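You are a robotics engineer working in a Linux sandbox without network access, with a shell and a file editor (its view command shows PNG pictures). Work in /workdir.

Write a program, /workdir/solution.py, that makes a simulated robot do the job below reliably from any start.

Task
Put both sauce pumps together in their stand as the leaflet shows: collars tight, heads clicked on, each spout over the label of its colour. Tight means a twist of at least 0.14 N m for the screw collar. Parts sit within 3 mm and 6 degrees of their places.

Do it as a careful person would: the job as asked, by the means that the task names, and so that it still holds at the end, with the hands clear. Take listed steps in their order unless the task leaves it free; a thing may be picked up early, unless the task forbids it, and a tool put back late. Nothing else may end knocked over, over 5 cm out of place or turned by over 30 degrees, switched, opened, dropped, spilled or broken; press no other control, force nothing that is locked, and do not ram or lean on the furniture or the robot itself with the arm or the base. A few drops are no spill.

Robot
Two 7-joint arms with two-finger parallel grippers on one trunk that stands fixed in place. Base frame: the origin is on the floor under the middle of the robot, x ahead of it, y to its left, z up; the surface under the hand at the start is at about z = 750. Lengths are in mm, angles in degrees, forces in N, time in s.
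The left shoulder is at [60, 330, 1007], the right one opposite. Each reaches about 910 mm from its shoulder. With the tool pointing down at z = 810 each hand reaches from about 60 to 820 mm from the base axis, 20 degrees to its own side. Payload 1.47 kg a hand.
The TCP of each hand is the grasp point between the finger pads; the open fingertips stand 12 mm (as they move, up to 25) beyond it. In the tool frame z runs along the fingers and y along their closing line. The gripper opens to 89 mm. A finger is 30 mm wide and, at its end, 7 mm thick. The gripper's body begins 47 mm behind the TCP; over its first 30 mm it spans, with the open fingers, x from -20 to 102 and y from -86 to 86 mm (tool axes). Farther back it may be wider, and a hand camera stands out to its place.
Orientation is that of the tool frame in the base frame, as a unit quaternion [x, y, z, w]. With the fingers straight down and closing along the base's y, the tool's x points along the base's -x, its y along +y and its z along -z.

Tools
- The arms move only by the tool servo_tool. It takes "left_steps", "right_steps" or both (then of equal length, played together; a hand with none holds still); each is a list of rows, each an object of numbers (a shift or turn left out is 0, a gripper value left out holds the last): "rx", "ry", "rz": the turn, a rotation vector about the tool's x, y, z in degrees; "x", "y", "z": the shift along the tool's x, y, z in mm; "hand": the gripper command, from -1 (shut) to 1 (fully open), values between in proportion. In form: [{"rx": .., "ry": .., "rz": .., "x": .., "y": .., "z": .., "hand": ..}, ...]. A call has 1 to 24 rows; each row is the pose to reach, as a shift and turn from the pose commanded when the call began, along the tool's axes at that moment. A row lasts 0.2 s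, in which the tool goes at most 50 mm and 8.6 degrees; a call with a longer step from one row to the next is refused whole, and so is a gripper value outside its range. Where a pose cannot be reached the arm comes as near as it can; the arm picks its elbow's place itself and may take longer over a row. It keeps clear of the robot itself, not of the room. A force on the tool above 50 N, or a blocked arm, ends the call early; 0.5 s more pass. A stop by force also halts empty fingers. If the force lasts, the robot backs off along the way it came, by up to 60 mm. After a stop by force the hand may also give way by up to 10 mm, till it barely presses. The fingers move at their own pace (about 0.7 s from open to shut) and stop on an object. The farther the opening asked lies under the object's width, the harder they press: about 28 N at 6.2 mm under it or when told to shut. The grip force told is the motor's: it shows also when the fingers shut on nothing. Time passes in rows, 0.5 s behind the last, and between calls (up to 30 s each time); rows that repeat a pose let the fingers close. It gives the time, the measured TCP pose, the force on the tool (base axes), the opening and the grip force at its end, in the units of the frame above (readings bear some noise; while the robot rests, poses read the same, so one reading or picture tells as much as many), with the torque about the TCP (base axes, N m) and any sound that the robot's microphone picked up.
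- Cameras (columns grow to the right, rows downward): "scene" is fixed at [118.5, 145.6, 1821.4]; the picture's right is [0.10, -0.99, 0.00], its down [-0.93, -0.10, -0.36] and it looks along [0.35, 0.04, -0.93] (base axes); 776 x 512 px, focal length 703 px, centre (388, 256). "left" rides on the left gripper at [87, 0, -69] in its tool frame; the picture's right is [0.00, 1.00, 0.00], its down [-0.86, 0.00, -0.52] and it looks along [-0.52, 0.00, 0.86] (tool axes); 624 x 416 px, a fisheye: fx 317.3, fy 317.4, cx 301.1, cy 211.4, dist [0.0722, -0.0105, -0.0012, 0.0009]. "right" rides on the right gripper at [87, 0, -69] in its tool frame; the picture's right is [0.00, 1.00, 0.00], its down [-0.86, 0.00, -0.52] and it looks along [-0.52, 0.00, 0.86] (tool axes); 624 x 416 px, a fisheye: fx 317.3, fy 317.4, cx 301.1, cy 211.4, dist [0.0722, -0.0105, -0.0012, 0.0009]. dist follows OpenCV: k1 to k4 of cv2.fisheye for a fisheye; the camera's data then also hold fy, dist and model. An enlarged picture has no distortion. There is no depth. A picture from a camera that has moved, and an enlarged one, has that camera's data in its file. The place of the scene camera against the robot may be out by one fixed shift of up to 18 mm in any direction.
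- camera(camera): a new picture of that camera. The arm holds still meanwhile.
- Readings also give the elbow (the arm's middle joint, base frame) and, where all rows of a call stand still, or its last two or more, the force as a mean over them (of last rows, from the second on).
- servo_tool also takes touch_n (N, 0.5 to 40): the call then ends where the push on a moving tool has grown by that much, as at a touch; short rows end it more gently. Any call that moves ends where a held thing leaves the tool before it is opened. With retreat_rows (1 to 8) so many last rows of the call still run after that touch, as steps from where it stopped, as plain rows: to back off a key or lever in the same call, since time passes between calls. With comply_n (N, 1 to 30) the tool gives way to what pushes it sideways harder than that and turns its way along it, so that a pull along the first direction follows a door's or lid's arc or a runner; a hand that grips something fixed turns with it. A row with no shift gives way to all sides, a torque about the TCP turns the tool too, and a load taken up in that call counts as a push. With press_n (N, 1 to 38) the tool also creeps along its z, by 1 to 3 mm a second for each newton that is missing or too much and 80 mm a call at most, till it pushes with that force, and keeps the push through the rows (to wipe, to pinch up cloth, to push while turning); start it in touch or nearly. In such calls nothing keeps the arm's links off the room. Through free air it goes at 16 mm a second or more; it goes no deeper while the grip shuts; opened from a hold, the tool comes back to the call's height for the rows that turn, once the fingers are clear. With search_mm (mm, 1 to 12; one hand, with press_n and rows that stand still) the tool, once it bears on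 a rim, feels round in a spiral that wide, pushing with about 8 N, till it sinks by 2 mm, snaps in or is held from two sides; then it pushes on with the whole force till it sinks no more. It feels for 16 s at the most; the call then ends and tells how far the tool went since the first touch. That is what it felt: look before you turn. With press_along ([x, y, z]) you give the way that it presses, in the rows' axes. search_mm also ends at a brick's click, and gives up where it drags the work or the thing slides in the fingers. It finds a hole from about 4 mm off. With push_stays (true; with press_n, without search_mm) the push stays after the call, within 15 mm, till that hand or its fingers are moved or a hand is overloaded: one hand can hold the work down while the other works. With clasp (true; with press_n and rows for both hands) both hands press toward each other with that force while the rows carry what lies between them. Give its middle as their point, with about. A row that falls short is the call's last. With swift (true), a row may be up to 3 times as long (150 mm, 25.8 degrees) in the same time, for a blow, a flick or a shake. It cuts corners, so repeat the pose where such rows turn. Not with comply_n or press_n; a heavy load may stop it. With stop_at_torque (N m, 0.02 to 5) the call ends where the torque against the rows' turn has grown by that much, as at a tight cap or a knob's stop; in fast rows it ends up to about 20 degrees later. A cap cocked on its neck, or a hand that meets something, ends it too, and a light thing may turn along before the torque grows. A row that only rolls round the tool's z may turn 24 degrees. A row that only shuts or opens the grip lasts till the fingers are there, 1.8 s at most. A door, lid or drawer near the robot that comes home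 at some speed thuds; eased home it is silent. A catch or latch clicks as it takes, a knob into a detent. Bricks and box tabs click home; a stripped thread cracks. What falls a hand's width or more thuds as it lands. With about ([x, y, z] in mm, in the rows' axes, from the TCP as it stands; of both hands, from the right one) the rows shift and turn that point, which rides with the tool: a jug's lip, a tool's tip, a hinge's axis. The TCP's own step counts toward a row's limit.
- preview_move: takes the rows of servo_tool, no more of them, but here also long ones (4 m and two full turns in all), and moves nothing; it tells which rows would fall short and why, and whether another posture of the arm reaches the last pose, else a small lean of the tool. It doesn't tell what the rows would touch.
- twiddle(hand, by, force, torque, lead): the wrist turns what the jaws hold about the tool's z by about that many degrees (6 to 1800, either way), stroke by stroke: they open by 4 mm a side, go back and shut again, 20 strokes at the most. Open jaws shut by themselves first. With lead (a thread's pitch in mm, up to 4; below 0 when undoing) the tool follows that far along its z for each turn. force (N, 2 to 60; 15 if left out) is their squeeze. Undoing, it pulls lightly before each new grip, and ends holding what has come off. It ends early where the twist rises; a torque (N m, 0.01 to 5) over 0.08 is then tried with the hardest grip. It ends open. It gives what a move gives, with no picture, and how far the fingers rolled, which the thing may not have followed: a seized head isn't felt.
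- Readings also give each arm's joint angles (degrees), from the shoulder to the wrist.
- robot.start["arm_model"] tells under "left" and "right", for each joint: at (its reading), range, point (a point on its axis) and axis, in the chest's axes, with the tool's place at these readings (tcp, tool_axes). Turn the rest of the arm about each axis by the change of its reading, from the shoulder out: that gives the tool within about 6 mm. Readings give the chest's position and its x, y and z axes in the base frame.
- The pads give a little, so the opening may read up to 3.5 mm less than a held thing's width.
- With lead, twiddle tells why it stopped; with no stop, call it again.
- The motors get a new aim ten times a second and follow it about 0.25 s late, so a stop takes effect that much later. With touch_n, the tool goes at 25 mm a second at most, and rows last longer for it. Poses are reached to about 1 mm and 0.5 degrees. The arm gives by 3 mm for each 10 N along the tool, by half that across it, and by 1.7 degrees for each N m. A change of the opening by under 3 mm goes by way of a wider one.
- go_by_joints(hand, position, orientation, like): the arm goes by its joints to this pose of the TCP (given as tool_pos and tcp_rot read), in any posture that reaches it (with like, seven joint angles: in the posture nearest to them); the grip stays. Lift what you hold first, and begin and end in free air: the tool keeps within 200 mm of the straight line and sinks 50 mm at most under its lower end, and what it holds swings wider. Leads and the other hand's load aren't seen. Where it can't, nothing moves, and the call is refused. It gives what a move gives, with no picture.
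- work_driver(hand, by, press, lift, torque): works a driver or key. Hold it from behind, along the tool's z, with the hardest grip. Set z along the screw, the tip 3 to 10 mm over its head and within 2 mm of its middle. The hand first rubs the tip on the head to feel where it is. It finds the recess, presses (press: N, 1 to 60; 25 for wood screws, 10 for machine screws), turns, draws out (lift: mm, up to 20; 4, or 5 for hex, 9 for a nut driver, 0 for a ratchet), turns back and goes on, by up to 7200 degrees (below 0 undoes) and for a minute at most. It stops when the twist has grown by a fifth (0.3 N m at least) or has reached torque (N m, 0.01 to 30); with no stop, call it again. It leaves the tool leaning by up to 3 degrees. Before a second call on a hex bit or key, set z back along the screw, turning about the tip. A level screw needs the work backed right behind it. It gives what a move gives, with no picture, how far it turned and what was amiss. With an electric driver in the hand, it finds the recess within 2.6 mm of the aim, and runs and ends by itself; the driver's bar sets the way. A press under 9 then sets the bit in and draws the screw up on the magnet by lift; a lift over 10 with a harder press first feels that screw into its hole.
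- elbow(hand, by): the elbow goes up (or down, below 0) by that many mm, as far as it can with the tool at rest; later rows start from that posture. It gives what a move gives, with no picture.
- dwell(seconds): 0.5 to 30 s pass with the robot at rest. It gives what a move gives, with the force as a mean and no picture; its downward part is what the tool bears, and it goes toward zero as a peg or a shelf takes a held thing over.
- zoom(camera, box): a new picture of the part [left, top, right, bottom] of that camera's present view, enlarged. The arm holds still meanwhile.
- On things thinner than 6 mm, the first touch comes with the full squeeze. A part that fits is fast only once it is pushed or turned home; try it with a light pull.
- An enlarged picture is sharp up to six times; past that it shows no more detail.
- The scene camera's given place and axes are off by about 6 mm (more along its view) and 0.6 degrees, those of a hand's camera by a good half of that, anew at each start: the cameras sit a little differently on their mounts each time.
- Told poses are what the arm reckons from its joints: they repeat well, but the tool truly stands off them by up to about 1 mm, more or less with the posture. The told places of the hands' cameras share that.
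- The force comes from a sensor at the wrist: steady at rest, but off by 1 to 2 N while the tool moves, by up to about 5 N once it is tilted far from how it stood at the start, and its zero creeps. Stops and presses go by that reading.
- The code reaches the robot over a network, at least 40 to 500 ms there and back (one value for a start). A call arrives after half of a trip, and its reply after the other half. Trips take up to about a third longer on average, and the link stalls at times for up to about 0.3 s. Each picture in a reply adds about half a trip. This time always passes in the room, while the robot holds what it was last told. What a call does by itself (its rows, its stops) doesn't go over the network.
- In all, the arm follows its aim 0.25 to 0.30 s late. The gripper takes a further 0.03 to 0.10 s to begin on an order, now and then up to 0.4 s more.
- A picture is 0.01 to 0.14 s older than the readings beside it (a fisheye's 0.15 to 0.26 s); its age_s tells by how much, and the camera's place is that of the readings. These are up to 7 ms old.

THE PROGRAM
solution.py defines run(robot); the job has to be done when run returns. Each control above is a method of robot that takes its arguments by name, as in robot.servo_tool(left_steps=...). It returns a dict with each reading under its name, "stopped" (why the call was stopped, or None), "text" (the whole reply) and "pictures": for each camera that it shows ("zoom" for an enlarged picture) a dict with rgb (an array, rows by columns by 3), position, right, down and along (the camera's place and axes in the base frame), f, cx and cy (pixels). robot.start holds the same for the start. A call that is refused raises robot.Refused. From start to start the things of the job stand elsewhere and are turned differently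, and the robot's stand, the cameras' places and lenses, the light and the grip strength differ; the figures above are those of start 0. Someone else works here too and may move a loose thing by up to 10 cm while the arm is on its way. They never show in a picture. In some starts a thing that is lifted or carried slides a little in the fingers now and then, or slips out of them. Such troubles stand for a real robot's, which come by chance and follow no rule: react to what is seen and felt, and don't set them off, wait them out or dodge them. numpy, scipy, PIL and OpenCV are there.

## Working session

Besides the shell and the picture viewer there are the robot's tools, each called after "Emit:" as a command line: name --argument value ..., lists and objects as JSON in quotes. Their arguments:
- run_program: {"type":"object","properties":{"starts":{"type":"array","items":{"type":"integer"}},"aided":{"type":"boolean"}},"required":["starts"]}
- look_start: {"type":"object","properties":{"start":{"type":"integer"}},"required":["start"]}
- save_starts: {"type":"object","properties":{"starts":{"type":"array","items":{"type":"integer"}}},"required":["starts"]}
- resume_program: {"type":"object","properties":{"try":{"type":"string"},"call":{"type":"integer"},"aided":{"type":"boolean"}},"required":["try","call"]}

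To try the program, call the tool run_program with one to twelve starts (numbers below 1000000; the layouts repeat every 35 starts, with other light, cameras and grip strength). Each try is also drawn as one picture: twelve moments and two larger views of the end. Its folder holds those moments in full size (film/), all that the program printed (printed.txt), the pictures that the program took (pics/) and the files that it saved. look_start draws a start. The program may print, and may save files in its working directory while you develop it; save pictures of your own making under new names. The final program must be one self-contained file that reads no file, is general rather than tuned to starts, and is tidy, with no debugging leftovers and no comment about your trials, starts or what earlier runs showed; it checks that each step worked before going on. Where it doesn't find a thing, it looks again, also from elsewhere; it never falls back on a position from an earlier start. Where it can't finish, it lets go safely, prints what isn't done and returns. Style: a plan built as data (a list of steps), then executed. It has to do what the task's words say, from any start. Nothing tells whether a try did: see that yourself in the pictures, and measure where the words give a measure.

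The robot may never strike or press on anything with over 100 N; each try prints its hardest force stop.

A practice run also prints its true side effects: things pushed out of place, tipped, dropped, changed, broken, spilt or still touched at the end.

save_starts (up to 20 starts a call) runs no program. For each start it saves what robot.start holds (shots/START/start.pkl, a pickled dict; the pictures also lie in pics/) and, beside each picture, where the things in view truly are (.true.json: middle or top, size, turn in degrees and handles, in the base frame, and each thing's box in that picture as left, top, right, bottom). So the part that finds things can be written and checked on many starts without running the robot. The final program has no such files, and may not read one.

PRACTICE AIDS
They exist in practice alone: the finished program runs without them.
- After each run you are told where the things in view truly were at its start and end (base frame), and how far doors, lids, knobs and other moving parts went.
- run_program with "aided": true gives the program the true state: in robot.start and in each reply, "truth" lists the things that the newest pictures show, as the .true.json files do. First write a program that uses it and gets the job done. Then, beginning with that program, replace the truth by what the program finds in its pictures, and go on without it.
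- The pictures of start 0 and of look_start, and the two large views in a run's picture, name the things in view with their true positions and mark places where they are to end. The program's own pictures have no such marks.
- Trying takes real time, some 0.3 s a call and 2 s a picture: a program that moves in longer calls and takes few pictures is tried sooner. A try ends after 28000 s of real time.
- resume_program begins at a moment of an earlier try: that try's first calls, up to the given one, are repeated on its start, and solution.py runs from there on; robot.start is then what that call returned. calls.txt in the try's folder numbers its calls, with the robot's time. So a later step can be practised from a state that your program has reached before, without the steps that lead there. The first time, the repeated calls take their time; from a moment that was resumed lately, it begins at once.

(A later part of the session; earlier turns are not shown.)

```bash
cd /workdir; cat src/a_geom.py src/b_kin.py src/c_shapes.py
```

```text
import contextlib
import copy
import functools
import itertools
import math
import operator
from dataclasses import dataclass, field

import cv2
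import numpy as np
from scipy import ndimage, optimize, spatial
from scipy.sparse import csgraph
from scipy.spatial.transform import Rotation

# ---------------------------------------------------------------- geometry
# Lengths are in mm and angles in degrees.  A pose is a 4 x 4 matrix.

X, Y, Z = np.eye(3)
inverse = np.linalg.inv


def unit(v):
    v = np.asarray(v, float)
    return v / np.maximum(np.linalg.norm(v, axis=-1, keepdims=True), 1e-12)


def pose(turn=None, place=(0, 0, 0)):
    out = np.eye(4)
    if turn is not None:
        out[:3, :3] = turn
    out[:3, 3] = place
    return out


def shift(x=0.0, y=0.0, z=0.0):
    return pose(None, (x, y, z))


def spin(axis, degrees):
    return pose(Rotation.from_rotvec(unit(axis) * degrees, degrees=True).as_matrix())


def nudge(six):
    """The pose made of a shift and a rotation vector."""
    return pose(Rotation.from_rotvec(six[3:], degrees=True).as_matrix(), six[:3])


def carry(frame, points):
    return np.asarray(points, float) @ frame[:3, :3].T + frame[:3, 3]


def moved(frame, by):
    """The pose shifted along the base's axes."""
    return shift(*by) @ frame


def turn_of(frame):
    return Rotation.from_matrix(frame[:3, :3]).as_rotvec(degrees=True)


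def angle(a, b):
    return math.degrees(math.acos(np.clip(unit(a) @ unit(b), -1, 1)))


def yaw_of(frame):
    return math.degrees(math.atan2(frame[1, 0], frame[0, 0]))


def heading(degrees):
    return np.array([math.cos(math.radians(degrees)), math.sin(math.radians(degrees)), 0.0])


def wrap(degrees, period=360.0):
    return (degrees + period / 2) % period - period / 2


def bend(source, target):
    """The least rotation that takes one direction to another."""
    axis = np.cross(unit(source), unit(target))
    if np.linalg.norm(axis) < 1e-9:
        axis = np.cross(source, X if abs(unit(source)[0]) < 0.9 else Y)
    return spin(axis, angle(source, target))


def upright(x, y, z, yaw=0.0):
    return shift(x, y, z) @ spin(Z, yaw)


def aligned(frame, axis=Z):
    """The pose, tipped about its origin till its z lies along the axis."""
    return pose((bend(frame[:3, 2], axis) @ frame)[:3, :3], frame[:3, 3])


def tool_pose(place, yaw, pitch=0.0):
    """Fingers down, the camera's side toward `yaw`, the fingers swung toward that side by `pitch`."""
    return upright(*place, yaw) @ spin(X, 180) @ spin(Y, pitch)


# ---------------------------------------------------------------- arm kinematics

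def small_turns(matrices):
    """The rotation vectors of some rotations short of half a turn, in radians."""
    axes = (matrices - matrices.transpose(0, 2, 1))[:, (2, 0, 1), (1, 2, 0)]
    sizes = np.arctan2(np.linalg.norm(axes, axis=1), np.trace(matrices, axis1=1, axis2=2) - 1)
    return unit(axes) * sizes[:, None]


class Chain:
    """One arm's joints, for many postures at once."""

    def __init__(self, model, chest):
        self.at = np.array(model["at"], float)
        self.low, self.high = np.array(model["range"], float).T
        self.points = carry(chest, model["point"])
        self.axes = unit(np.array(model["axis"], float) @ chest[:3, :3].T)
        turn = Rotation.from_matrix(np.array(model["tool_axes"], float).T).as_matrix()
        self.tool = chest @ pose(turn, model["tcp"])
        self.shoulder = self.points[0]
        self.cross = np.array([np.cross(np.eye(3), a) for a in self.axes])

    def forward(self, joints):
        """The tool's poses, and each joint's place and axis."""
        turns = np.radians(np.atleast_2d(joints) - self.at)
        count = len(turns)
        turn, place = np.tile(np.eye(3), (count, 1, 1)), np.zeros((count, 3))
        points, axes = np.empty((count, 7, 3)), np.empty((count, 7, 3))
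        for j, cross in enumerate(self.cross):
            points[:, j], axes[:, j] = turn @ self.points[j] + place, turn @ self.axes[j]
            sin, cos = np.sin(turns[:, j, None, None]), np.cos(turns[:, j, None, None])
            turn = turn @ (np.eye(3) + sin * cross + (1 - cos) * (cross @ cross))
            place = points[:, j] - turn @ self.points[j]
        frames = np.tile(np.eye(4), (count, 1, 1))
        frames[:, :3, :3], frames[:, :3, 3] = turn, place
        return frames @ self.tool, points, axes

    def plain_postures(self, targets):
        """Elbow up, the arm in the upright plane through the target, the wrist rolled to suit."""
        joints = np.tile([0.0, 15, 0, 100, 0, 80, 0], (len(targets), 1))
        ahead = self.forward(joints[0])[0][0, :3, 3] - self.shoulder
        wrist = targets[:, :3, 3] - 200 * targets[:, :3, 2] - self.shoulder
        swing = np.degrees(np.arctan2(wrist[:, 1], wrist[:, 0]) - math.atan2(ahead[1], ahead[0]))
        joints[:, 0] = wrap(swing) * np.sign(self.axes[0, 2])
        tools, _, axes = self.forward(joints)
        rest = tools[:, :3, :3].transpose(0, 2, 1) @ targets[:, :3, :3]
        roll = np.degrees(np.arctan2(rest[:, 1, 0] - rest[:, 0, 1], rest[:, 0, 0] + rest[:, 1, 1]))
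        joints[:, 6] = roll * np.sign(np.sum(axes[:, 6] * tools[:, :3, 2], axis=1))
        return joints

    def solve(self, targets, seeds=None, rounds=30):
        """Joint angles for the poses, and whether each is reached with room to spare."""
        targets = np.asarray(targets).reshape(-1, 4, 4)
        joints = self.plain_postures(targets) if seeds is None else np.array(seeds, float).reshape(-1, 7)
        low, high = self.low + JOINT_MARGIN, self.high - JOINT_MARGIN
        low[3] = ELBOW_LEAST
        for k in range(rounds + 1):
            joints = np.clip(joints, low, high)
            tools, points, axes = self.forward(joints)
            miss = targets[:, :3, :3] @ tools[:, :3, :3].transpose(0, 2, 1)
            error = np.hstack([(targets[:, :3, 3] - tools[:, :3, 3]) / 300, small_turns(miss)])
            if k == rounds:
                break
            jacobian = np.concatenate([np.cross(axes, tools[:, None, :3, 3] - points) / 300, axes], axis=2)
            freedom = np.clip(np.minimum(joints - low, high - joints) / 6, 0.02, 1)
            pull = np.zeros_like(joints)
            if k < rounds - 6:
                pull[:, 2] = -0.3 * np.radians(joints[:, 2])
                pull[:, 6] = -np.radians(joints[:, 6] - np.clip(joints[:, 6], low[6] + 10, high[6] - 10))
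            weighted = jacobian * freedom[:, :, None]
            normal = jacobian.transpose(0, 2, 1) @ weighted + 2e-4 * np.eye(6)
            wanted = error - np.einsum("nji,nj->ni", jacobian, pull)
            step = pull + (weighted @ np.linalg.solve(normal, wanted[:, :, None]))[:, :, 0]
            joints = joints + np.degrees(step / np.maximum(1, np.abs(step).max(axis=1, keepdims=True) / 0.35))
        reached = np.abs(error).max(axis=1) < 2e-3
        return joints, reached


JOINT_MARGIN = 12.0
ELBOW_LEAST = 30.0


# ---------------------------------------------------------------- shapes

class Shape:
    """A thing as convex solids, with the edges that a picture shows and spots that show its colour.

    An edge sample is a place, a direction and a radius: 0 for a sharp edge, else the outline of a tube.
    """

    SIDES = 12

    def __init__(self, step=3.0):
        self.step = step
        self.solids, self.edges = np.zeros((0, self.SIDES + 2, 4)), np.zeros((0, 7))
        self.skin, self.spots = np.zeros((0, 3)), {}

    def between(self, a, b, step=None):
        a, b = np.asarray(a, float), np.asarray(b, float)
        count = max(1, round(np.linalg.norm(b - a) / (step or self.step)))
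        return a + (b - a) * ((np.arange(count) + 0.5) / count)[:, None]

    def curve(self, places, ways, radius=0.0):
        ways = np.broadcast_to(unit(ways), places.shape)
        for side in {radius, -radius}:
            self.edges = np.vstack([self.edges, np.column_stack([places, ways, np.full(len(places), side)])])
        return self

    def line(self, a, b, radius=0.0):
        return self.curve(self.between(a, b), np.subtract(b, a), radius)

    def outline(self, xs, ys, z, corner=0.0):
        for x, y in zip(xs, ys):
            self.line((x, ys[0] + corner, z), (x, ys[1] - corner, z))
            self.line((xs[0] + corner, y, z), (xs[1] - corner, y, z))
        return self

    def ring(self, radius, z):
        spokes = circle(max(16, round(2 * math.pi * radius / self.step)))
        return self.curve(radius * spokes + z * Z, np.cross(Z, spokes))

    def solid(self, normals, points):
        planes = np.column_stack([normals, -np.sum(normals * points, axis=1)])
        self.solids = np.vstack([self.solids, np.resize(planes, (1, self.SIDES + 2, 4))])

    def block(self, xs, ys, zs, edges=True):
        low, high = np.array([xs, ys, zs], float).T
        self.solid(np.vstack([-np.eye(3), np.eye(3)]), np.repeat([low, high], 3, axis=0))
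        grid = np.stack(np.meshgrid(*(np.linspace(a, b, math.ceil((b - a) / 5) + 1) for a, b in zip(low, high))), -1)
        self.skin = np.vstack([self.skin, grid[((grid == low) | (grid == high)).any(axis=-1)]])
        if edges:
            self.outline(xs, ys, zs[0]).outline(xs, ys, zs[1])
            for x, y in itertools.product(xs, ys):
                self.line((x, y, zs[0]), (x, y, zs[1]))
        return self

    def rod(self, radius, a, b, edges=True):
        way = unit(np.subtract(b, a))
        spokes = carry(bend(Z, way), circle(self.SIDES))
        flats = a + spokes * radius * math.cos(math.pi / self.SIDES)
        self.solid(np.vstack([spokes, -way, way]), np.vstack([flats, a, b]))
        axis = np.vstack([a, self.between(a, b, 5), b])
        self.skin = np.vstack([self.skin, a, b, (axis[:, None] + radius * spokes).reshape(-1, 3)])
        return self.line(a, b, radius) if edges else self

    def post(self, radius, low, high, edges=True):
        return self.rod(radius, low * Z, high * Z, edges)

    def paint(self, colour, *places):
        self.spots[colour] = np.vstack(places)
        return self

    def middle(self):
        return (self.skin.min(axis=0) + self.skin.max(axis=0)) / 2

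    def radius(self):
        return np.linalg.norm(self.skin - self.middle, axis=1).max()

    def corners(self):
        return self.skin[spatial.ConvexHull(self.skin).vertices]

    def hull(self):
        return np.unique(spatial.ConvexHull(self.corners).equations.round(3), axis=0)

    def solids_at(self, frame):
        return self.solids @ inverse(frame)


def circle(count):
    turns = np.arange(count) * 2 * math.pi / count
    return np.column_stack([np.cos(turns), np.sin(turns), np.zeros(count)])


def sleeve(radius, *heights):
    return np.vstack([radius * circle(10) + z * Z for z in heights])


def lattice(xs, ys, zs):
    return np.array(list(itertools.product(xs, ys, zs)), float)


def hidden(points, eye, solids):
    """Which points a solid hides from the eye."""
    planes = solids.reshape(-1, 4).astype(np.float32)
    near = points.astype(np.float32) @ planes[:, :3].T + planes[:, 3] + 0.25
    far = planes[:, :3] @ eye.astype(np.float32) + planes[:, 3] + 0.25
    with np.errstate(divide="ignore", invalid="ignore"):
        crossing = near / (near - far)
    enters = np.where(near > 0, np.where(far < 0, crossing, 2), 0).reshape(len(points), *solids.shape[:2])
    leaves = np.where((near <= 0) & (far > 0), crossing, 1).reshape(enters.shape)
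    return (enters.max(axis=2) < leaves.min(axis=2)).any(axis=1)


# Each part's frame has its origin in the middle of its foot, and z up as it sits in the pump.

def stand_shape():
    shape = Shape(6).block((-95, 95), (-62, -47), (0, 48), False).block((-95, 95), (47, 62), (0, 48), False)
    for xs in ((-95, -73), (-19, 19), (73, 95)):
        shape.block(xs, (-47, 47), (0, 48), False)
    shape.outline((-95, 95), (-62, 62), 48).outline((-95, 95), (-62, 62), 0)
    for xs in ((-73, -19), (19, 73)):
        shape.outline(xs, (-47, 47), 48)
    for colour, xs in (("red", (-82, -10)), ("green", (10, 82))):
        shape.outline(xs, (-60, -50), 48).paint(colour, lattice(np.linspace(*xs, 9)[1:-1], [-55], [48]))
    return shape


def jar_shape():
    shape = Shape(5).block((-24, 24), (-44, 44), (0, 3), False)
    for side in (-1, 1):
        shape.block(sorted((23.5 * side, 26 * side)), (-43, 43), (0, 88), False)
        shape.block((-23, 23), sorted((43.5 * side, 46 * side)), (0, 88), False)
    for x, y in itertools.product((-22, 22), (-42, 42)):
        shape.line((x, y, 0), (x, y, 88), 4)
    shape.outline((-26, 26), (-46, 46), 0, 4).outline((-26, 26), (-46, 46), 88, 4)
    shape.outline((-23.5, 23.5), (-43.5, 43.5), 88, 3)
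    shape.solid(np.vstack([-np.eye(3), np.eye(3)]), np.repeat([(-24, -44, 0), (24, 44, 87)], 3, axis=0))
    return shape.paint("white", lattice((-26, 26), (-30, 0, 30), (50, 78)), lattice((-12, 12), (-46, 46), (50, 78)),
                       lattice((-24.8, 24.8), (-30, -10, 10, 30), [88]), lattice((-12, 12), (-44.8, 44.8), [88]))


def lid_shape():
    shape = Shape(4).block((-27, 27), (-47, 47), (6, 14)).ring(14.3, 14).ring(14.3, 6)
    for side in (-1, 1):
        shape.block((-22.3, 22.3), sorted((18 * side, 42.4 * side)), (0, 6))
        shape.block((-20, 20), sorted((19 * side, 23.3 * side)), (14, 18.6))
    return shape.paint("black", lattice((-20, 0, 20), (-40, -30, 30, 40), (0, 14)),
                       lattice((-21, 21), (-10, 10), (6, 14)))


def barrel_shape():
    shape = Shape().post(13.4, 2.5, 88).post(11, 0, 2.5, False).block((-18, 18), (-18, 18), (88, 92))
    shape.post(13.4, 92, 106).ring(13.4, 106).ring(11.3, 106).ring(13.4, 2.5)
    return shape.paint("steel", sleeve(13.4, 15, 35, 55, 75), lattice((-15, 15), (-15, 15), [92]))


def ball_shape():
    shape = Shape().post(5, 2.5, 11.5, False).post(7, 6.5, 7.5, False).post(2, 0, 14, False)
    shape.curve(np.tile(7 * Z, (16, 1)), circle(32)[:16], 7)
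    return shape.paint("blue", sleeve(6.2, 3.5, 10.5), sleeve(3.2, 0.7, 13.3))


def spring_shape():
    shape = Shape().post(9.3, 0, 62, False)
    turns = np.arange(0, 9.5, 1 / 14)
    rise = np.interp(turns, (0, 0.75, 8.75, 9.5), (0.6, 1.8, 60.2, 61.4))
    coil = np.column_stack([8.7 * np.cos(2 * math.pi * turns), 8.7 * np.sin(2 * math.pi * turns), rise])
    shape.solids = shape.solids[:0]
    return shape.curve(coil, np.gradient(coil, axis=0), 0.63).paint("steel", coil[::3])


def plunger_shape():
    shape = Shape(2.5).post(8.5, 0, 2.5, False).post(10.15, 2.5, 12).post(5, 12, 66).post(3.8, 66, 68, False)
    shape.ring(10.15, 2.5).ring(10.15, 7.5).ring(10.15, 12).ring(5, 66).ring(3.8, 68)
    return shape.paint("white", sleeve(5, 25, 40, 55), sleeve(7.8, 12), sleeve(2, 68))


def collar_shape():
    shape = Shape(2.5).post(18.7, 0, 14).post(18.2, 14, 16, False)
    shape.ring(18.7, 0).ring(14, 0).ring(18.2, 16).ring(5.5, 16)
    return shape.paint("black", sleeve(9, 16), sleeve(15, 0, 16), sleeve(18.7, 8))


def head_shape(colour):
    shape = Shape(2.5).post(13.9, 0, 19).post(16.45, 19, 23).ring(13.9, 0).ring(16.45, 19).ring(16.45, 23)
    shape.post(8, 23, 25, False).rod(4.05, (15, 0, 16), (49, 0, 16)).rod(4.05, (52, 0, 14), (59.5, 0, 5))
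    return shape.paint(colour, sleeve(10, 0, 24), sleeve(14, 9), lattice((24, 34, 44), [0], (12, 20)),
                       lattice((24, 34, 44), (-4, 4), [16]))


def finger_tip(gap):
    """How far the fingertips stand beyond the grasp point."""
    return math.sqrt(55 ** 2 - (gap / 2 - 8.9) ** 2) - 30.04


@functools.lru_cache(maxsize=None)
def gripper_shape(gap):
    """The gripper, its camera and the wrist, in the tool's frame."""
    half, tip = gap / 2, finger_tip(gap)
    shape = Shape()
    for side in (-1, 1):
        shape.block((-15, 15), sorted((side * half, side * (half + 7))), (tip - 40, tip), False)
        shape.block((-9, 9), sorted((side * half, side * (half + 13))), (tip - 40, tip - 9), False)
        knuckle, elbow = np.array([0, side * (half + 12), tip - 46]), (0, side * (47 + 0.75 * half), tip - 70)
        shape.rod(11, knuckle, elbow, False).rod(11, knuckle + 6 * Z, (0, side * 20, -70), False)
        shape.rod(10, elbow, (0, side * 35, -105), False)
    shape.block((-22, 30), (-52, 52), (-100, -47), False).block((-38, 38), (-52, 52), (-170, -100), False)
    shape.block((-57, -31), (-16, 16), (-118, -82), False).rod(12, (37, 0, -122), (85, 0, -92), False)
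    return shape.block((74, 112), (-15, 15), (-100, -65), False).post(50, -340, -160, False)
```

```bash
cd /workdir; cat src/d_hand.py src/e_fit.py
```

```text
# ---------------------------------------------------------------- pictures and hands

TABLE = 750.0
MAT = 758.0
OPEN_GAP = 88.7
SHADE = np.float32(math.log(267 / 12) / 255)
MOUNT = pose(np.array([[0, 1, 0], [-0.8559, 0, -0.5171], [-0.5171, 0, 0.8559]]).T, (86.6, 0, -69.5))


WRIST, CRANK = 246.8, 76.0  # the wrist joint lies so far behind the grasp point, and so far off the tool's axis
REACH = 647.0  # from the shoulder to the wrist joint


class Trouble(Exception):
    """A step did not work; `place` is where to look again."""

    def __init__(self, what, place=None):
        super().__init__(what)
        self.place = place


class Lost(Trouble):
    """A part has to be searched for all over the table."""


class Lens:
    """What is known of a hand's camera beyond its told place."""

    def __init__(self, data):
        self.matrix = np.array([[data["f"], 0, data["cx"]], [0, data["fy"], data["cy"]], [0, 0, 1]])
        self.dist = np.array(data["dist"], float)
        self.size = data["rgb"].shape[1::-1]
        self.offset, self.gains, self.known = np.eye(4), np.ones(3), False

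    def box(self, centre, half):
        """The fisheye's box that gives a zoom round a direction (both as tangents)."""
        corners = np.array([[[centre[0] + a * half, centre[1] + b * half] for a in (-1, 1) for b in (-0.6, 0.6)]])
        pixels = cv2.fisheye.distortPoints(corners, self.matrix, self.dist)[0]
        low = np.clip(pixels.min(axis=0), 0, np.array(self.size) - 24)
        high = np.clip(pixels.max(axis=0), low + 24, self.size)
        return [int(round(v)) for v in (*low, *high)]


class View:
    """An enlarged picture with its camera.  Its shade is the logarithm of the brightness, in steps of SHADE."""

    def __init__(self, data, lens, tool, gap):
        self.shade = np.rint(cv2.GaussianBlur(np.log1p(data["rgb"] / np.float32(12)), (0, 0), 0.7) / SHADE).astype(np.uint8)
        turn = Rotation.from_matrix(np.array([data["right"], data["down"], data["along"]]).T).as_matrix()
        self.told = pose(turn, data["position"])
        self.matrix = np.array([[data["f"], 0, data["cx"] - 0.5], [0, data["f"], data["cy"] - 0.5], [0, 0, 1]])
        self.lens, self.tool, self.gap = lens, tool, gap

    @property
    def frame(self):
        return self.told @ self.lens.offset

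    @property
    def eye(self):
        return self.frame[:3, 3]

    def own_solids(self):
        """What the camera sees of its own gripper."""
        return gripper_shape(round(self.gap)).solids_at(self.tool)[:11]

    def clear(self):
        """The pixels that the gripper leaves free."""
        height, width = self.shade.shape[:2]
        pixels = lattice(np.arange(4, width, 8), np.arange(4, height, 8), [1])
        far = carry(self.frame, 300 * pixels @ inverse(self.matrix).T)
        free = ~hidden(far, self.eye, self.own_solids).reshape(-1, len(range(4, height, 8))).T
        return cv2.resize(cv2.erode(free.astype(np.uint8), np.ones((5, 5))), (width, height))

    def behind(self, part):
        """This view, with a part that its hand holds in the way."""
        view = copy.copy(self)
        view.own_solids = np.vstack([self.own_solids, part.shape.solids_at(self.tool @ part.frame)])
        return view

    def plane_map(self, corner, z=TABLE):
        """From a 1 mm grid on a level plane to pixels."""
        grid = np.array([[1, 0, corner[0]], [0, 1, corner[1]], [0, 0, z], [0, 0, 1]])
        return self.matrix @ inverse(self.frame)[:3] @ grid

    def flatten(self, image, corner, size, z=TABLE):
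        """An image of this view, laid on a level plane at 1 mm a pixel."""
        return cv2.warpPerspective(image, self.plane_map(corner, z), size, flags=cv2.INTER_LINEAR | cv2.WARP_INVERSE_MAP)

    def shows(self, points):
        pixels, depths = self.project(points)
        return (depths > 20) & ((pixels > 3) & (pixels < np.array(self.shade.shape[1::-1]) - 4)).all(axis=-1)

    def project(self, points):
        """Pixels and depths of points in the base frame."""
        local = carry(inverse(self.frame), points) @ self.matrix.T
        return local[..., :2] / np.maximum(local[..., 2:], 1e-6), local[..., 2]

    def shades(self, points):
        """The logarithm of the red, green and blue seen at any array of points."""
        pixels = self.project(points)[0].reshape(len(points), -1, 2).astype(np.float32)
        values = cv2.remap(self.shade, pixels, None, cv2.INTER_LINEAR, borderMode=cv2.BORDER_REPLICATE)
        return SHADE * values.reshape(points.shape)

    def colours(self, points):
        return 12 * np.expm1(self.shades(points)) * self.lens.gains


class Hand:
    """One arm with its gripper and camera."""

    def __init__(self, robot, side):
        start = robot.start
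        self.robot, self.side, self.outward = robot, side, 1 if side == "left" else -1
        chest = pose(np.array(start["chest axes"], float).T, start["chest position"])
        self.chain = Chain(start["arm_model"][side], chest)
        self.lens = Lens(start["pictures"][side])
        self.load, self.parked = None, False
        self.read(start)
        self.tare = self.force  # as read at the last picture

    def read(self, reply):
        def value(name):
            return np.array(reply[f"{self.side}_{name}"], float)

        self.pose = pose(Rotation.from_quat(value("tcp_rot")).as_matrix(), value("tool_pos"))
        self.joints, self.force, self.moment = value("joint angles"), value("contact_force"), value("moment")
        self.gap, self.squeeze = float(value("finger_gap")), float(value("grip_force"))
        return reply

    def bearing(self, place):
        """The direction and level distance of a place from the shoulder."""
        x, y = place[:2] - self.chain.shoulder[:2]
        return math.degrees(math.atan2(y, x)), math.hypot(x, y)

    @property
    def held(self):
        """The load's pose in the base frame."""
        return self.pose @ self.load.frame

    @property
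    def body(self):
        """The corners of the gripper and its load, in the tool's frame."""
        return np.vstack([gripper_shape(18).corners] + ([self.load.corners] if self.load else []))

    def stretch(self, tools, lift=0.0):
        """How far from the shoulder the wrist joint has to be at the least, with the tool so much higher."""
        way = tools[..., :3, 3] + np.multiply.outer(lift, Z) - WRIST * tools[..., :3, 2] - self.chain.shoulder
        along = np.sum(way * tools[..., :3, 2], axis=-1)
        return np.hypot(along, np.linalg.norm(np.cross(way, tools[..., :3, 2]), axis=-1) - CRANK)

    def above(self, tool, floor):
        """The pose raised till the gripper and its load clear a height, and drawn in to stay within reach."""
        tool = moved(tool, max(0, floor - carry(tool, self.body)[:, 2].min()) * Z)
        inward = unit((self.chain.shoulder - carry(tool, -WRIST * Z)) * (1, 1, 0))
        for _ in range(4):
            tool = moved(tool, max(0, self.stretch(tool) - REACH + 6) * inward)
        return tool

    def checked(self, reply, may_stop=False):
        """Take in the reply to a move."""
        gap, stopped = self.gap, self.read(reply)["stopped"] or ""
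        if self.load and ("left the tool" in stopped or self.gap < max(gap, self.load.width) - 5):
            name, self.load = self.load.kind.name, None
            raise Trouble(f"the {name} slipped out of the fingers", self.pose[:3, 3])
        if stopped and not may_stop:
            raise Trouble(f"the {self.side} arm was stopped: {stopped}", self.pose[:3, 3])
        return reply

    def servo(self, rows, **options):
        return self.checked(self.robot.servo_tool(**{f"{self.side}_steps": rows}, **options), bool(options))

    def rest(self, seconds=0.5):
        return self.checked(self.robot.dwell(seconds=seconds))

    def grip(self, gap):
        return self.servo([{"hand": float(np.clip(2 * gap / OPEN_GAP - 1, -1, 1))}])

    def follow(self, path, **options):
        """Go through poses, a row each where they lie near enough together."""
        path = [step for start, end in zip([self.pose, *path], path) for step in straight(start, end, 45, 7.5)]
        for first in range(0, len(path), 24):
            steps = inverse(self.pose) @ np.array(path[first:first + 24])
            rows = [dict(zip(ROW, map(float, (*step[:3, 3], *turn_of(step))))) for step in steps]
            reply = self.servo(rows, **options)
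            if reply["stopped"] or self.miss(path[:first + 24][-1]) > 4:
                break
        return reply

    def miss(self, target):
        """How far the tool is from a pose, a degree counting as a millimetre."""
        step = inverse(self.pose) @ target
        return np.linalg.norm([*step[:3, 3], *turn_of(step)])

    def glide(self, target, pace=30.0, **options):
        """Go in a straight line."""
        return self.follow(straight(self.pose, target, pace), **options)

    def arc(self, joints, pace):
        """The poses, a row apart, on the way that turns all joints evenly."""
        frames = self.chain.forward(np.linspace(self.joints, joints, 160))[0]
        frames[:, :3, 3] += np.outer(np.linspace(1, 0, 160), self.pose[:3, 3] - frames[0, :3, 3])
        turns = Rotation.from_matrix(frames[:, :3, :3])
        effort = np.maximum(np.linalg.norm(np.diff(frames[:, :3, 3], axis=0), axis=1) / pace,
                            np.degrees((turns[:-1].inv() * turns[1:]).magnitude()) / TURN_PACE)
        marks = np.linspace(0, effort.sum(), math.ceil(effort.sum()) + 2)[1:]
        return frames[np.minimum(np.searchsorted(np.cumsum(effort), marks) + 1, 159)]

    def jump(self, target, joints):
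        """Go by the joints; tells whether the robot found a way."""
        try:
            self.checked(self.robot.go_by_joints(
                hand=self.side, position=[float(v) for v in target[:3, 3]],
                orientation=[float(v) for v in Rotation.from_matrix(target[:3, :3]).as_quat()],
                like=[float(v) for v in joints]))
        except self.robot.Refused:
            return False
        return True

    def zoom(self, centre, half):
        self.rest()
        self.tare = self.force
        reply = self.robot.zoom(camera=self.side, box=self.lens.box(centre, half))
        return View(reply["pictures"]["zoom"], self.lens, self.pose, self.gap)

    def look_at(self, points, margin=0.0):
        """An enlarged picture that takes in the points."""
        local = carry(inverse(self.pose @ MOUNT @ self.lens.offset), points).reshape(-1, 3)
        tangents = local[:, :2] / local[:, 2:]
        low, high = tangents.min(axis=0), tangents.max(axis=0)
        return self.zoom((low + high) / 2, max((high - low).max() / 2 + margin / local[:, 2].min(), 0.16))


ROW = ("x", "y", "z", "rx", "ry", "rz")
TURN_PACE = 7.0


def straight(start, target, pace, turn_pace=TURN_PACE):
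    """The poses, a row apart, on the straight way between two."""
    step = inverse(start) @ target
    six = np.array([*step[:3, 3], *turn_of(step)])
    count = math.ceil(max(np.linalg.norm(six[:3]) / pace, np.linalg.norm(six[3:]) / turn_pace, 1))
    return [start @ nudge(six * k / count) for k in range(1, count + 1)]


def camera_pose(eye, yaw, pitch):
    """The tool's pose that puts the camera at the eye."""
    tool = tool_pose((0, 0, 0), yaw, pitch)
    return moved(tool, eye - (tool @ MOUNT)[:3, 3])


# ---------------------------------------------------------------- fitting shapes to pictures

def outline_from(shape, frame, eye, blockers, steepest=0.15):
    """The edge samples seen from the eye: their hubs, places, directions and normals."""
    hubs, ways = carry(frame, shape.edges[:, :3]), shape.edges[:, 3:6] @ frame[:3, :3].T
    across = np.cross(ways, unit(hubs - eye))
    normals = unit(across)
    places = hubs + normals * shape.edges[:, 6:]
    seen = np.linalg.norm(across, axis=1) > steepest
    solids = np.vstack([shape.solids_at(frame), blockers])
    if len(solids):
        seen &= ~hidden(places, eye, solids)
    return hubs[seen], places[seen], np.cross(unit(hubs - eye), normals)[seen], normals[seen]


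def in_the_way(blockers, eye, shape, frame):
    """The solids of those other parts that may hide this shape."""
    ray = np.linspace(carry(frame, shape.middle), eye, 24)
    solids = [part.shape.solids_at(part.frame) for part in blockers
              if np.linalg.norm(ray - part.middle, axis=1).min() < shape.radius + part.shape.radius]
    return np.vstack([shape.solids[:0], *solids])


class Profiles:
    """How strongly the pictures show an edge at each distance from each of a shape's edge samples."""

    HALF = 14

    def __init__(self, shape, frame, views, blockers, reach):
        ticks = np.arange(-self.HALF - 1, self.HALF + 2)
        rows = []
        for view in views:
            solids = np.vstack([view.own_solids, in_the_way(blockers, view.eye, shape, frame)])
            hubs, places, ways, normals = outline_from(shape, frame, view.eye, solids)
            inside = view.shows(places)
            if inside.sum() < 6:
                continue
            hubs, places, ways, normals = hubs[inside], places[inside], ways[inside], normals[inside]
            pixel = np.median(view.project(places)[1]) / view.matrix[0, 0]
            step = max(0.6 * pixel, reach / self.HALF)
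            along = np.array([-1, 0, 1]) * max(1.3 * pixel, 0.5)
            grid = (places[:, None, None] + step * ticks[:, None, None] * normals[:, None, None]
                    + along[:, None] * ways[:, None, None])
            shade = view.shades(grid)
            slopes = shade[:, 2:] - shade[:, :-2]
            slope = np.linalg.norm(slopes.mean(axis=2), axis=-1)
            unevenness = np.linalg.norm(slopes[:, :, 0] - slopes[:, :, 2], axis=-1)
            clarity = slope ** 2 / (slope ** 2 + FAINT ** 2 + 0.5 * unevenness ** 2)
            rows.append((hubs, normals, np.full(len(hubs), step), np.full(len(hubs), pixel), slope, clarity))
        if not rows:
            raise Trouble("it is out of sight")
        self.hubs, self.normals, self.step, self.pixel, slope, clarity = (np.concatenate(c) for c in zip(*rows))
        before, here, after = slope[:, :-2], slope[:, 1:-1], slope[:, 2:]
        peak = (here > before) & (here >= after)
        between = 0.5 * (after - before) / np.maximum(2 * here - before - after, 1e-6)
        strength = clarity[:, 1:-1] * peak
        best = np.argsort(-strength, axis=1)[:, :6]
        self.strength = np.take_along_axis(strength, best, axis=1)
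        self.offset = np.take_along_axis(ticks[2:-2] + between * peak, best, axis=1) * self.step[:, None]

    def levers(self, anchor):
        """How far each sample goes along its normal for a shift or turn in the anchor's axes."""
        turn = anchor[:3, :3]
        return np.hstack([self.normals @ turn, np.radians(np.cross(self.hubs - anchor[:3, 3], self.normals)) @ turn])

    def agreement(self, moves, width):
        """For each sample moved by each of `moves`, how well it meets an edge."""
        miss = (self.offset[:, None] - moves[:, :, None]) / width[:, None, None]
        return (self.strength[:, None] * np.exp(-0.5 * miss ** 2)).max(axis=2)

    def score(self):
        """The share of samples that lie on an edge, beyond what chance gives."""
        width = np.maximum(0.45, 0.7 * self.pixel)
        hit = self.agreement(np.zeros((len(width), 1)), width).mean()
        chance = self.agreement(self.step[:, None] * np.linspace(-11, 11, 12), width).mean()
        return (hit - chance) / (1 - chance)

    def best_guess(self, levers, slack):
        """Of many moves within the slack, the one that meets the most edges."""
        ticks = np.arange(-self.HALF, self.HALF + 1)
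        table = self.agreement(self.step[:, None] * ticks, 1.6 * self.step)
        table[:, [0, -1]] = table.mean(axis=1, keepdims=True)
        tries = SCATTER * np.minimum(slack, 0.6 * self.HALF * self.step.min() / (np.abs(levers).max(axis=0) + 1e-9))
        index = np.clip(np.rint(levers @ tries.T / self.step[:, None]), -self.HALF, self.HALF).astype(int)
        return tries[np.take_along_axis(table, index + self.HALF, axis=1).sum(axis=0).argmax()]

    def settle(self, levers, move, so_far, slack, widths):
        """The move that lays the samples on the edges nearest to them."""
        for width in widths:
            width = np.maximum(width, 0.6 * self.pixel)[:, None]
            weights = self.strength * np.exp(-0.5 * ((self.offset - (levers @ move)[:, None]) / width) ** 2)
            weights /= (weights.sum(axis=1, keepdims=True) + 0.2) * (0.5 + self.pixel[:, None]) ** 2 * 4
            normal = levers.T @ (levers * weights.sum(axis=1, keepdims=True)) + np.diag(slack ** -2.0)
            move = np.linalg.solve(normal, levers.T @ (weights * self.offset).sum(axis=1) - so_far / slack ** 2)
        return move


FAINT = 0.07
SCATTER = np.random.default_rng(0).normal(size=(900, 6)) * np.linspace(0, 1, 900)[:, None] ** 0.3


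def fit(shape, guess, views, slack, blockers=(), reach=6.0, anchor=None):
    """The pose near the guess that the pictures show.

    `slack` is how far the guess may be out along and about the anchor's axes.
    """
    anchor = shift(*carry(guess, shape.middle)) if anchor is None else anchor
    slack, total, frame = np.asarray(slack, float), np.zeros(6), guess
    for span, widths in ((reach, (0.2, 0.17, 0.14, 0.12, 0.1)), (reach / 2, (0.3, 0.25, 0.2, 0.15, 0.12, 0.1)),
                         (2.0, (0.25, 0.2, 0.17, 0.15))):
        profiles = Profiles(shape, frame, views, blockers, span)
        levers = profiles.levers(anchor @ shift(*total[:3]))
        move = profiles.best_guess(levers, slack) if frame is guess else np.zeros(6)
        total = total + profiles.settle(levers, move, total, slack, span * np.array(widths))
        frame = anchor @ nudge(total) @ inverse(anchor) @ guess
    return frame


COLOURS = {
    "red": lambda r, g, b: r > 1.6 * np.maximum(g, b),
    "green": lambda r, g, b: g > 1.3 * np.maximum(r, b),
    "blue": lambda r, g, b: (b > 1.35 * r) & (b > 1.1 * g),
    "white": lambda r, g, b: (g > 90) & (np.abs(r - b) < 0.16 * g),
    "black": lambda r, g, b: (g < 115) & (np.abs(r - g) < 0.25 * g + 5),
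    "steel": lambda r, g, b: np.abs(r - g) < 0.25 * g + 5,
}


def colour_share(shape, frame, views, blockers=()):
    """The share of the shape's spots that show their colour."""
    right = []
    for view, (colour, spots) in itertools.product(views, shape.spots.items()):
        spots = carry(frame, spots)
        solids = np.vstack([view.own_solids, shape.solids_at(frame), in_the_way(blockers, view.eye, shape, frame)])
        spots = spots[view.shows(spots) & ~hidden(spots + 0.3 * unit(view.eye - spots), view.eye, solids)]
        if len(spots):
            right.extend(COLOURS[colour](*view.colours(spots).T))
    return np.mean(right) if right else 0.5
```

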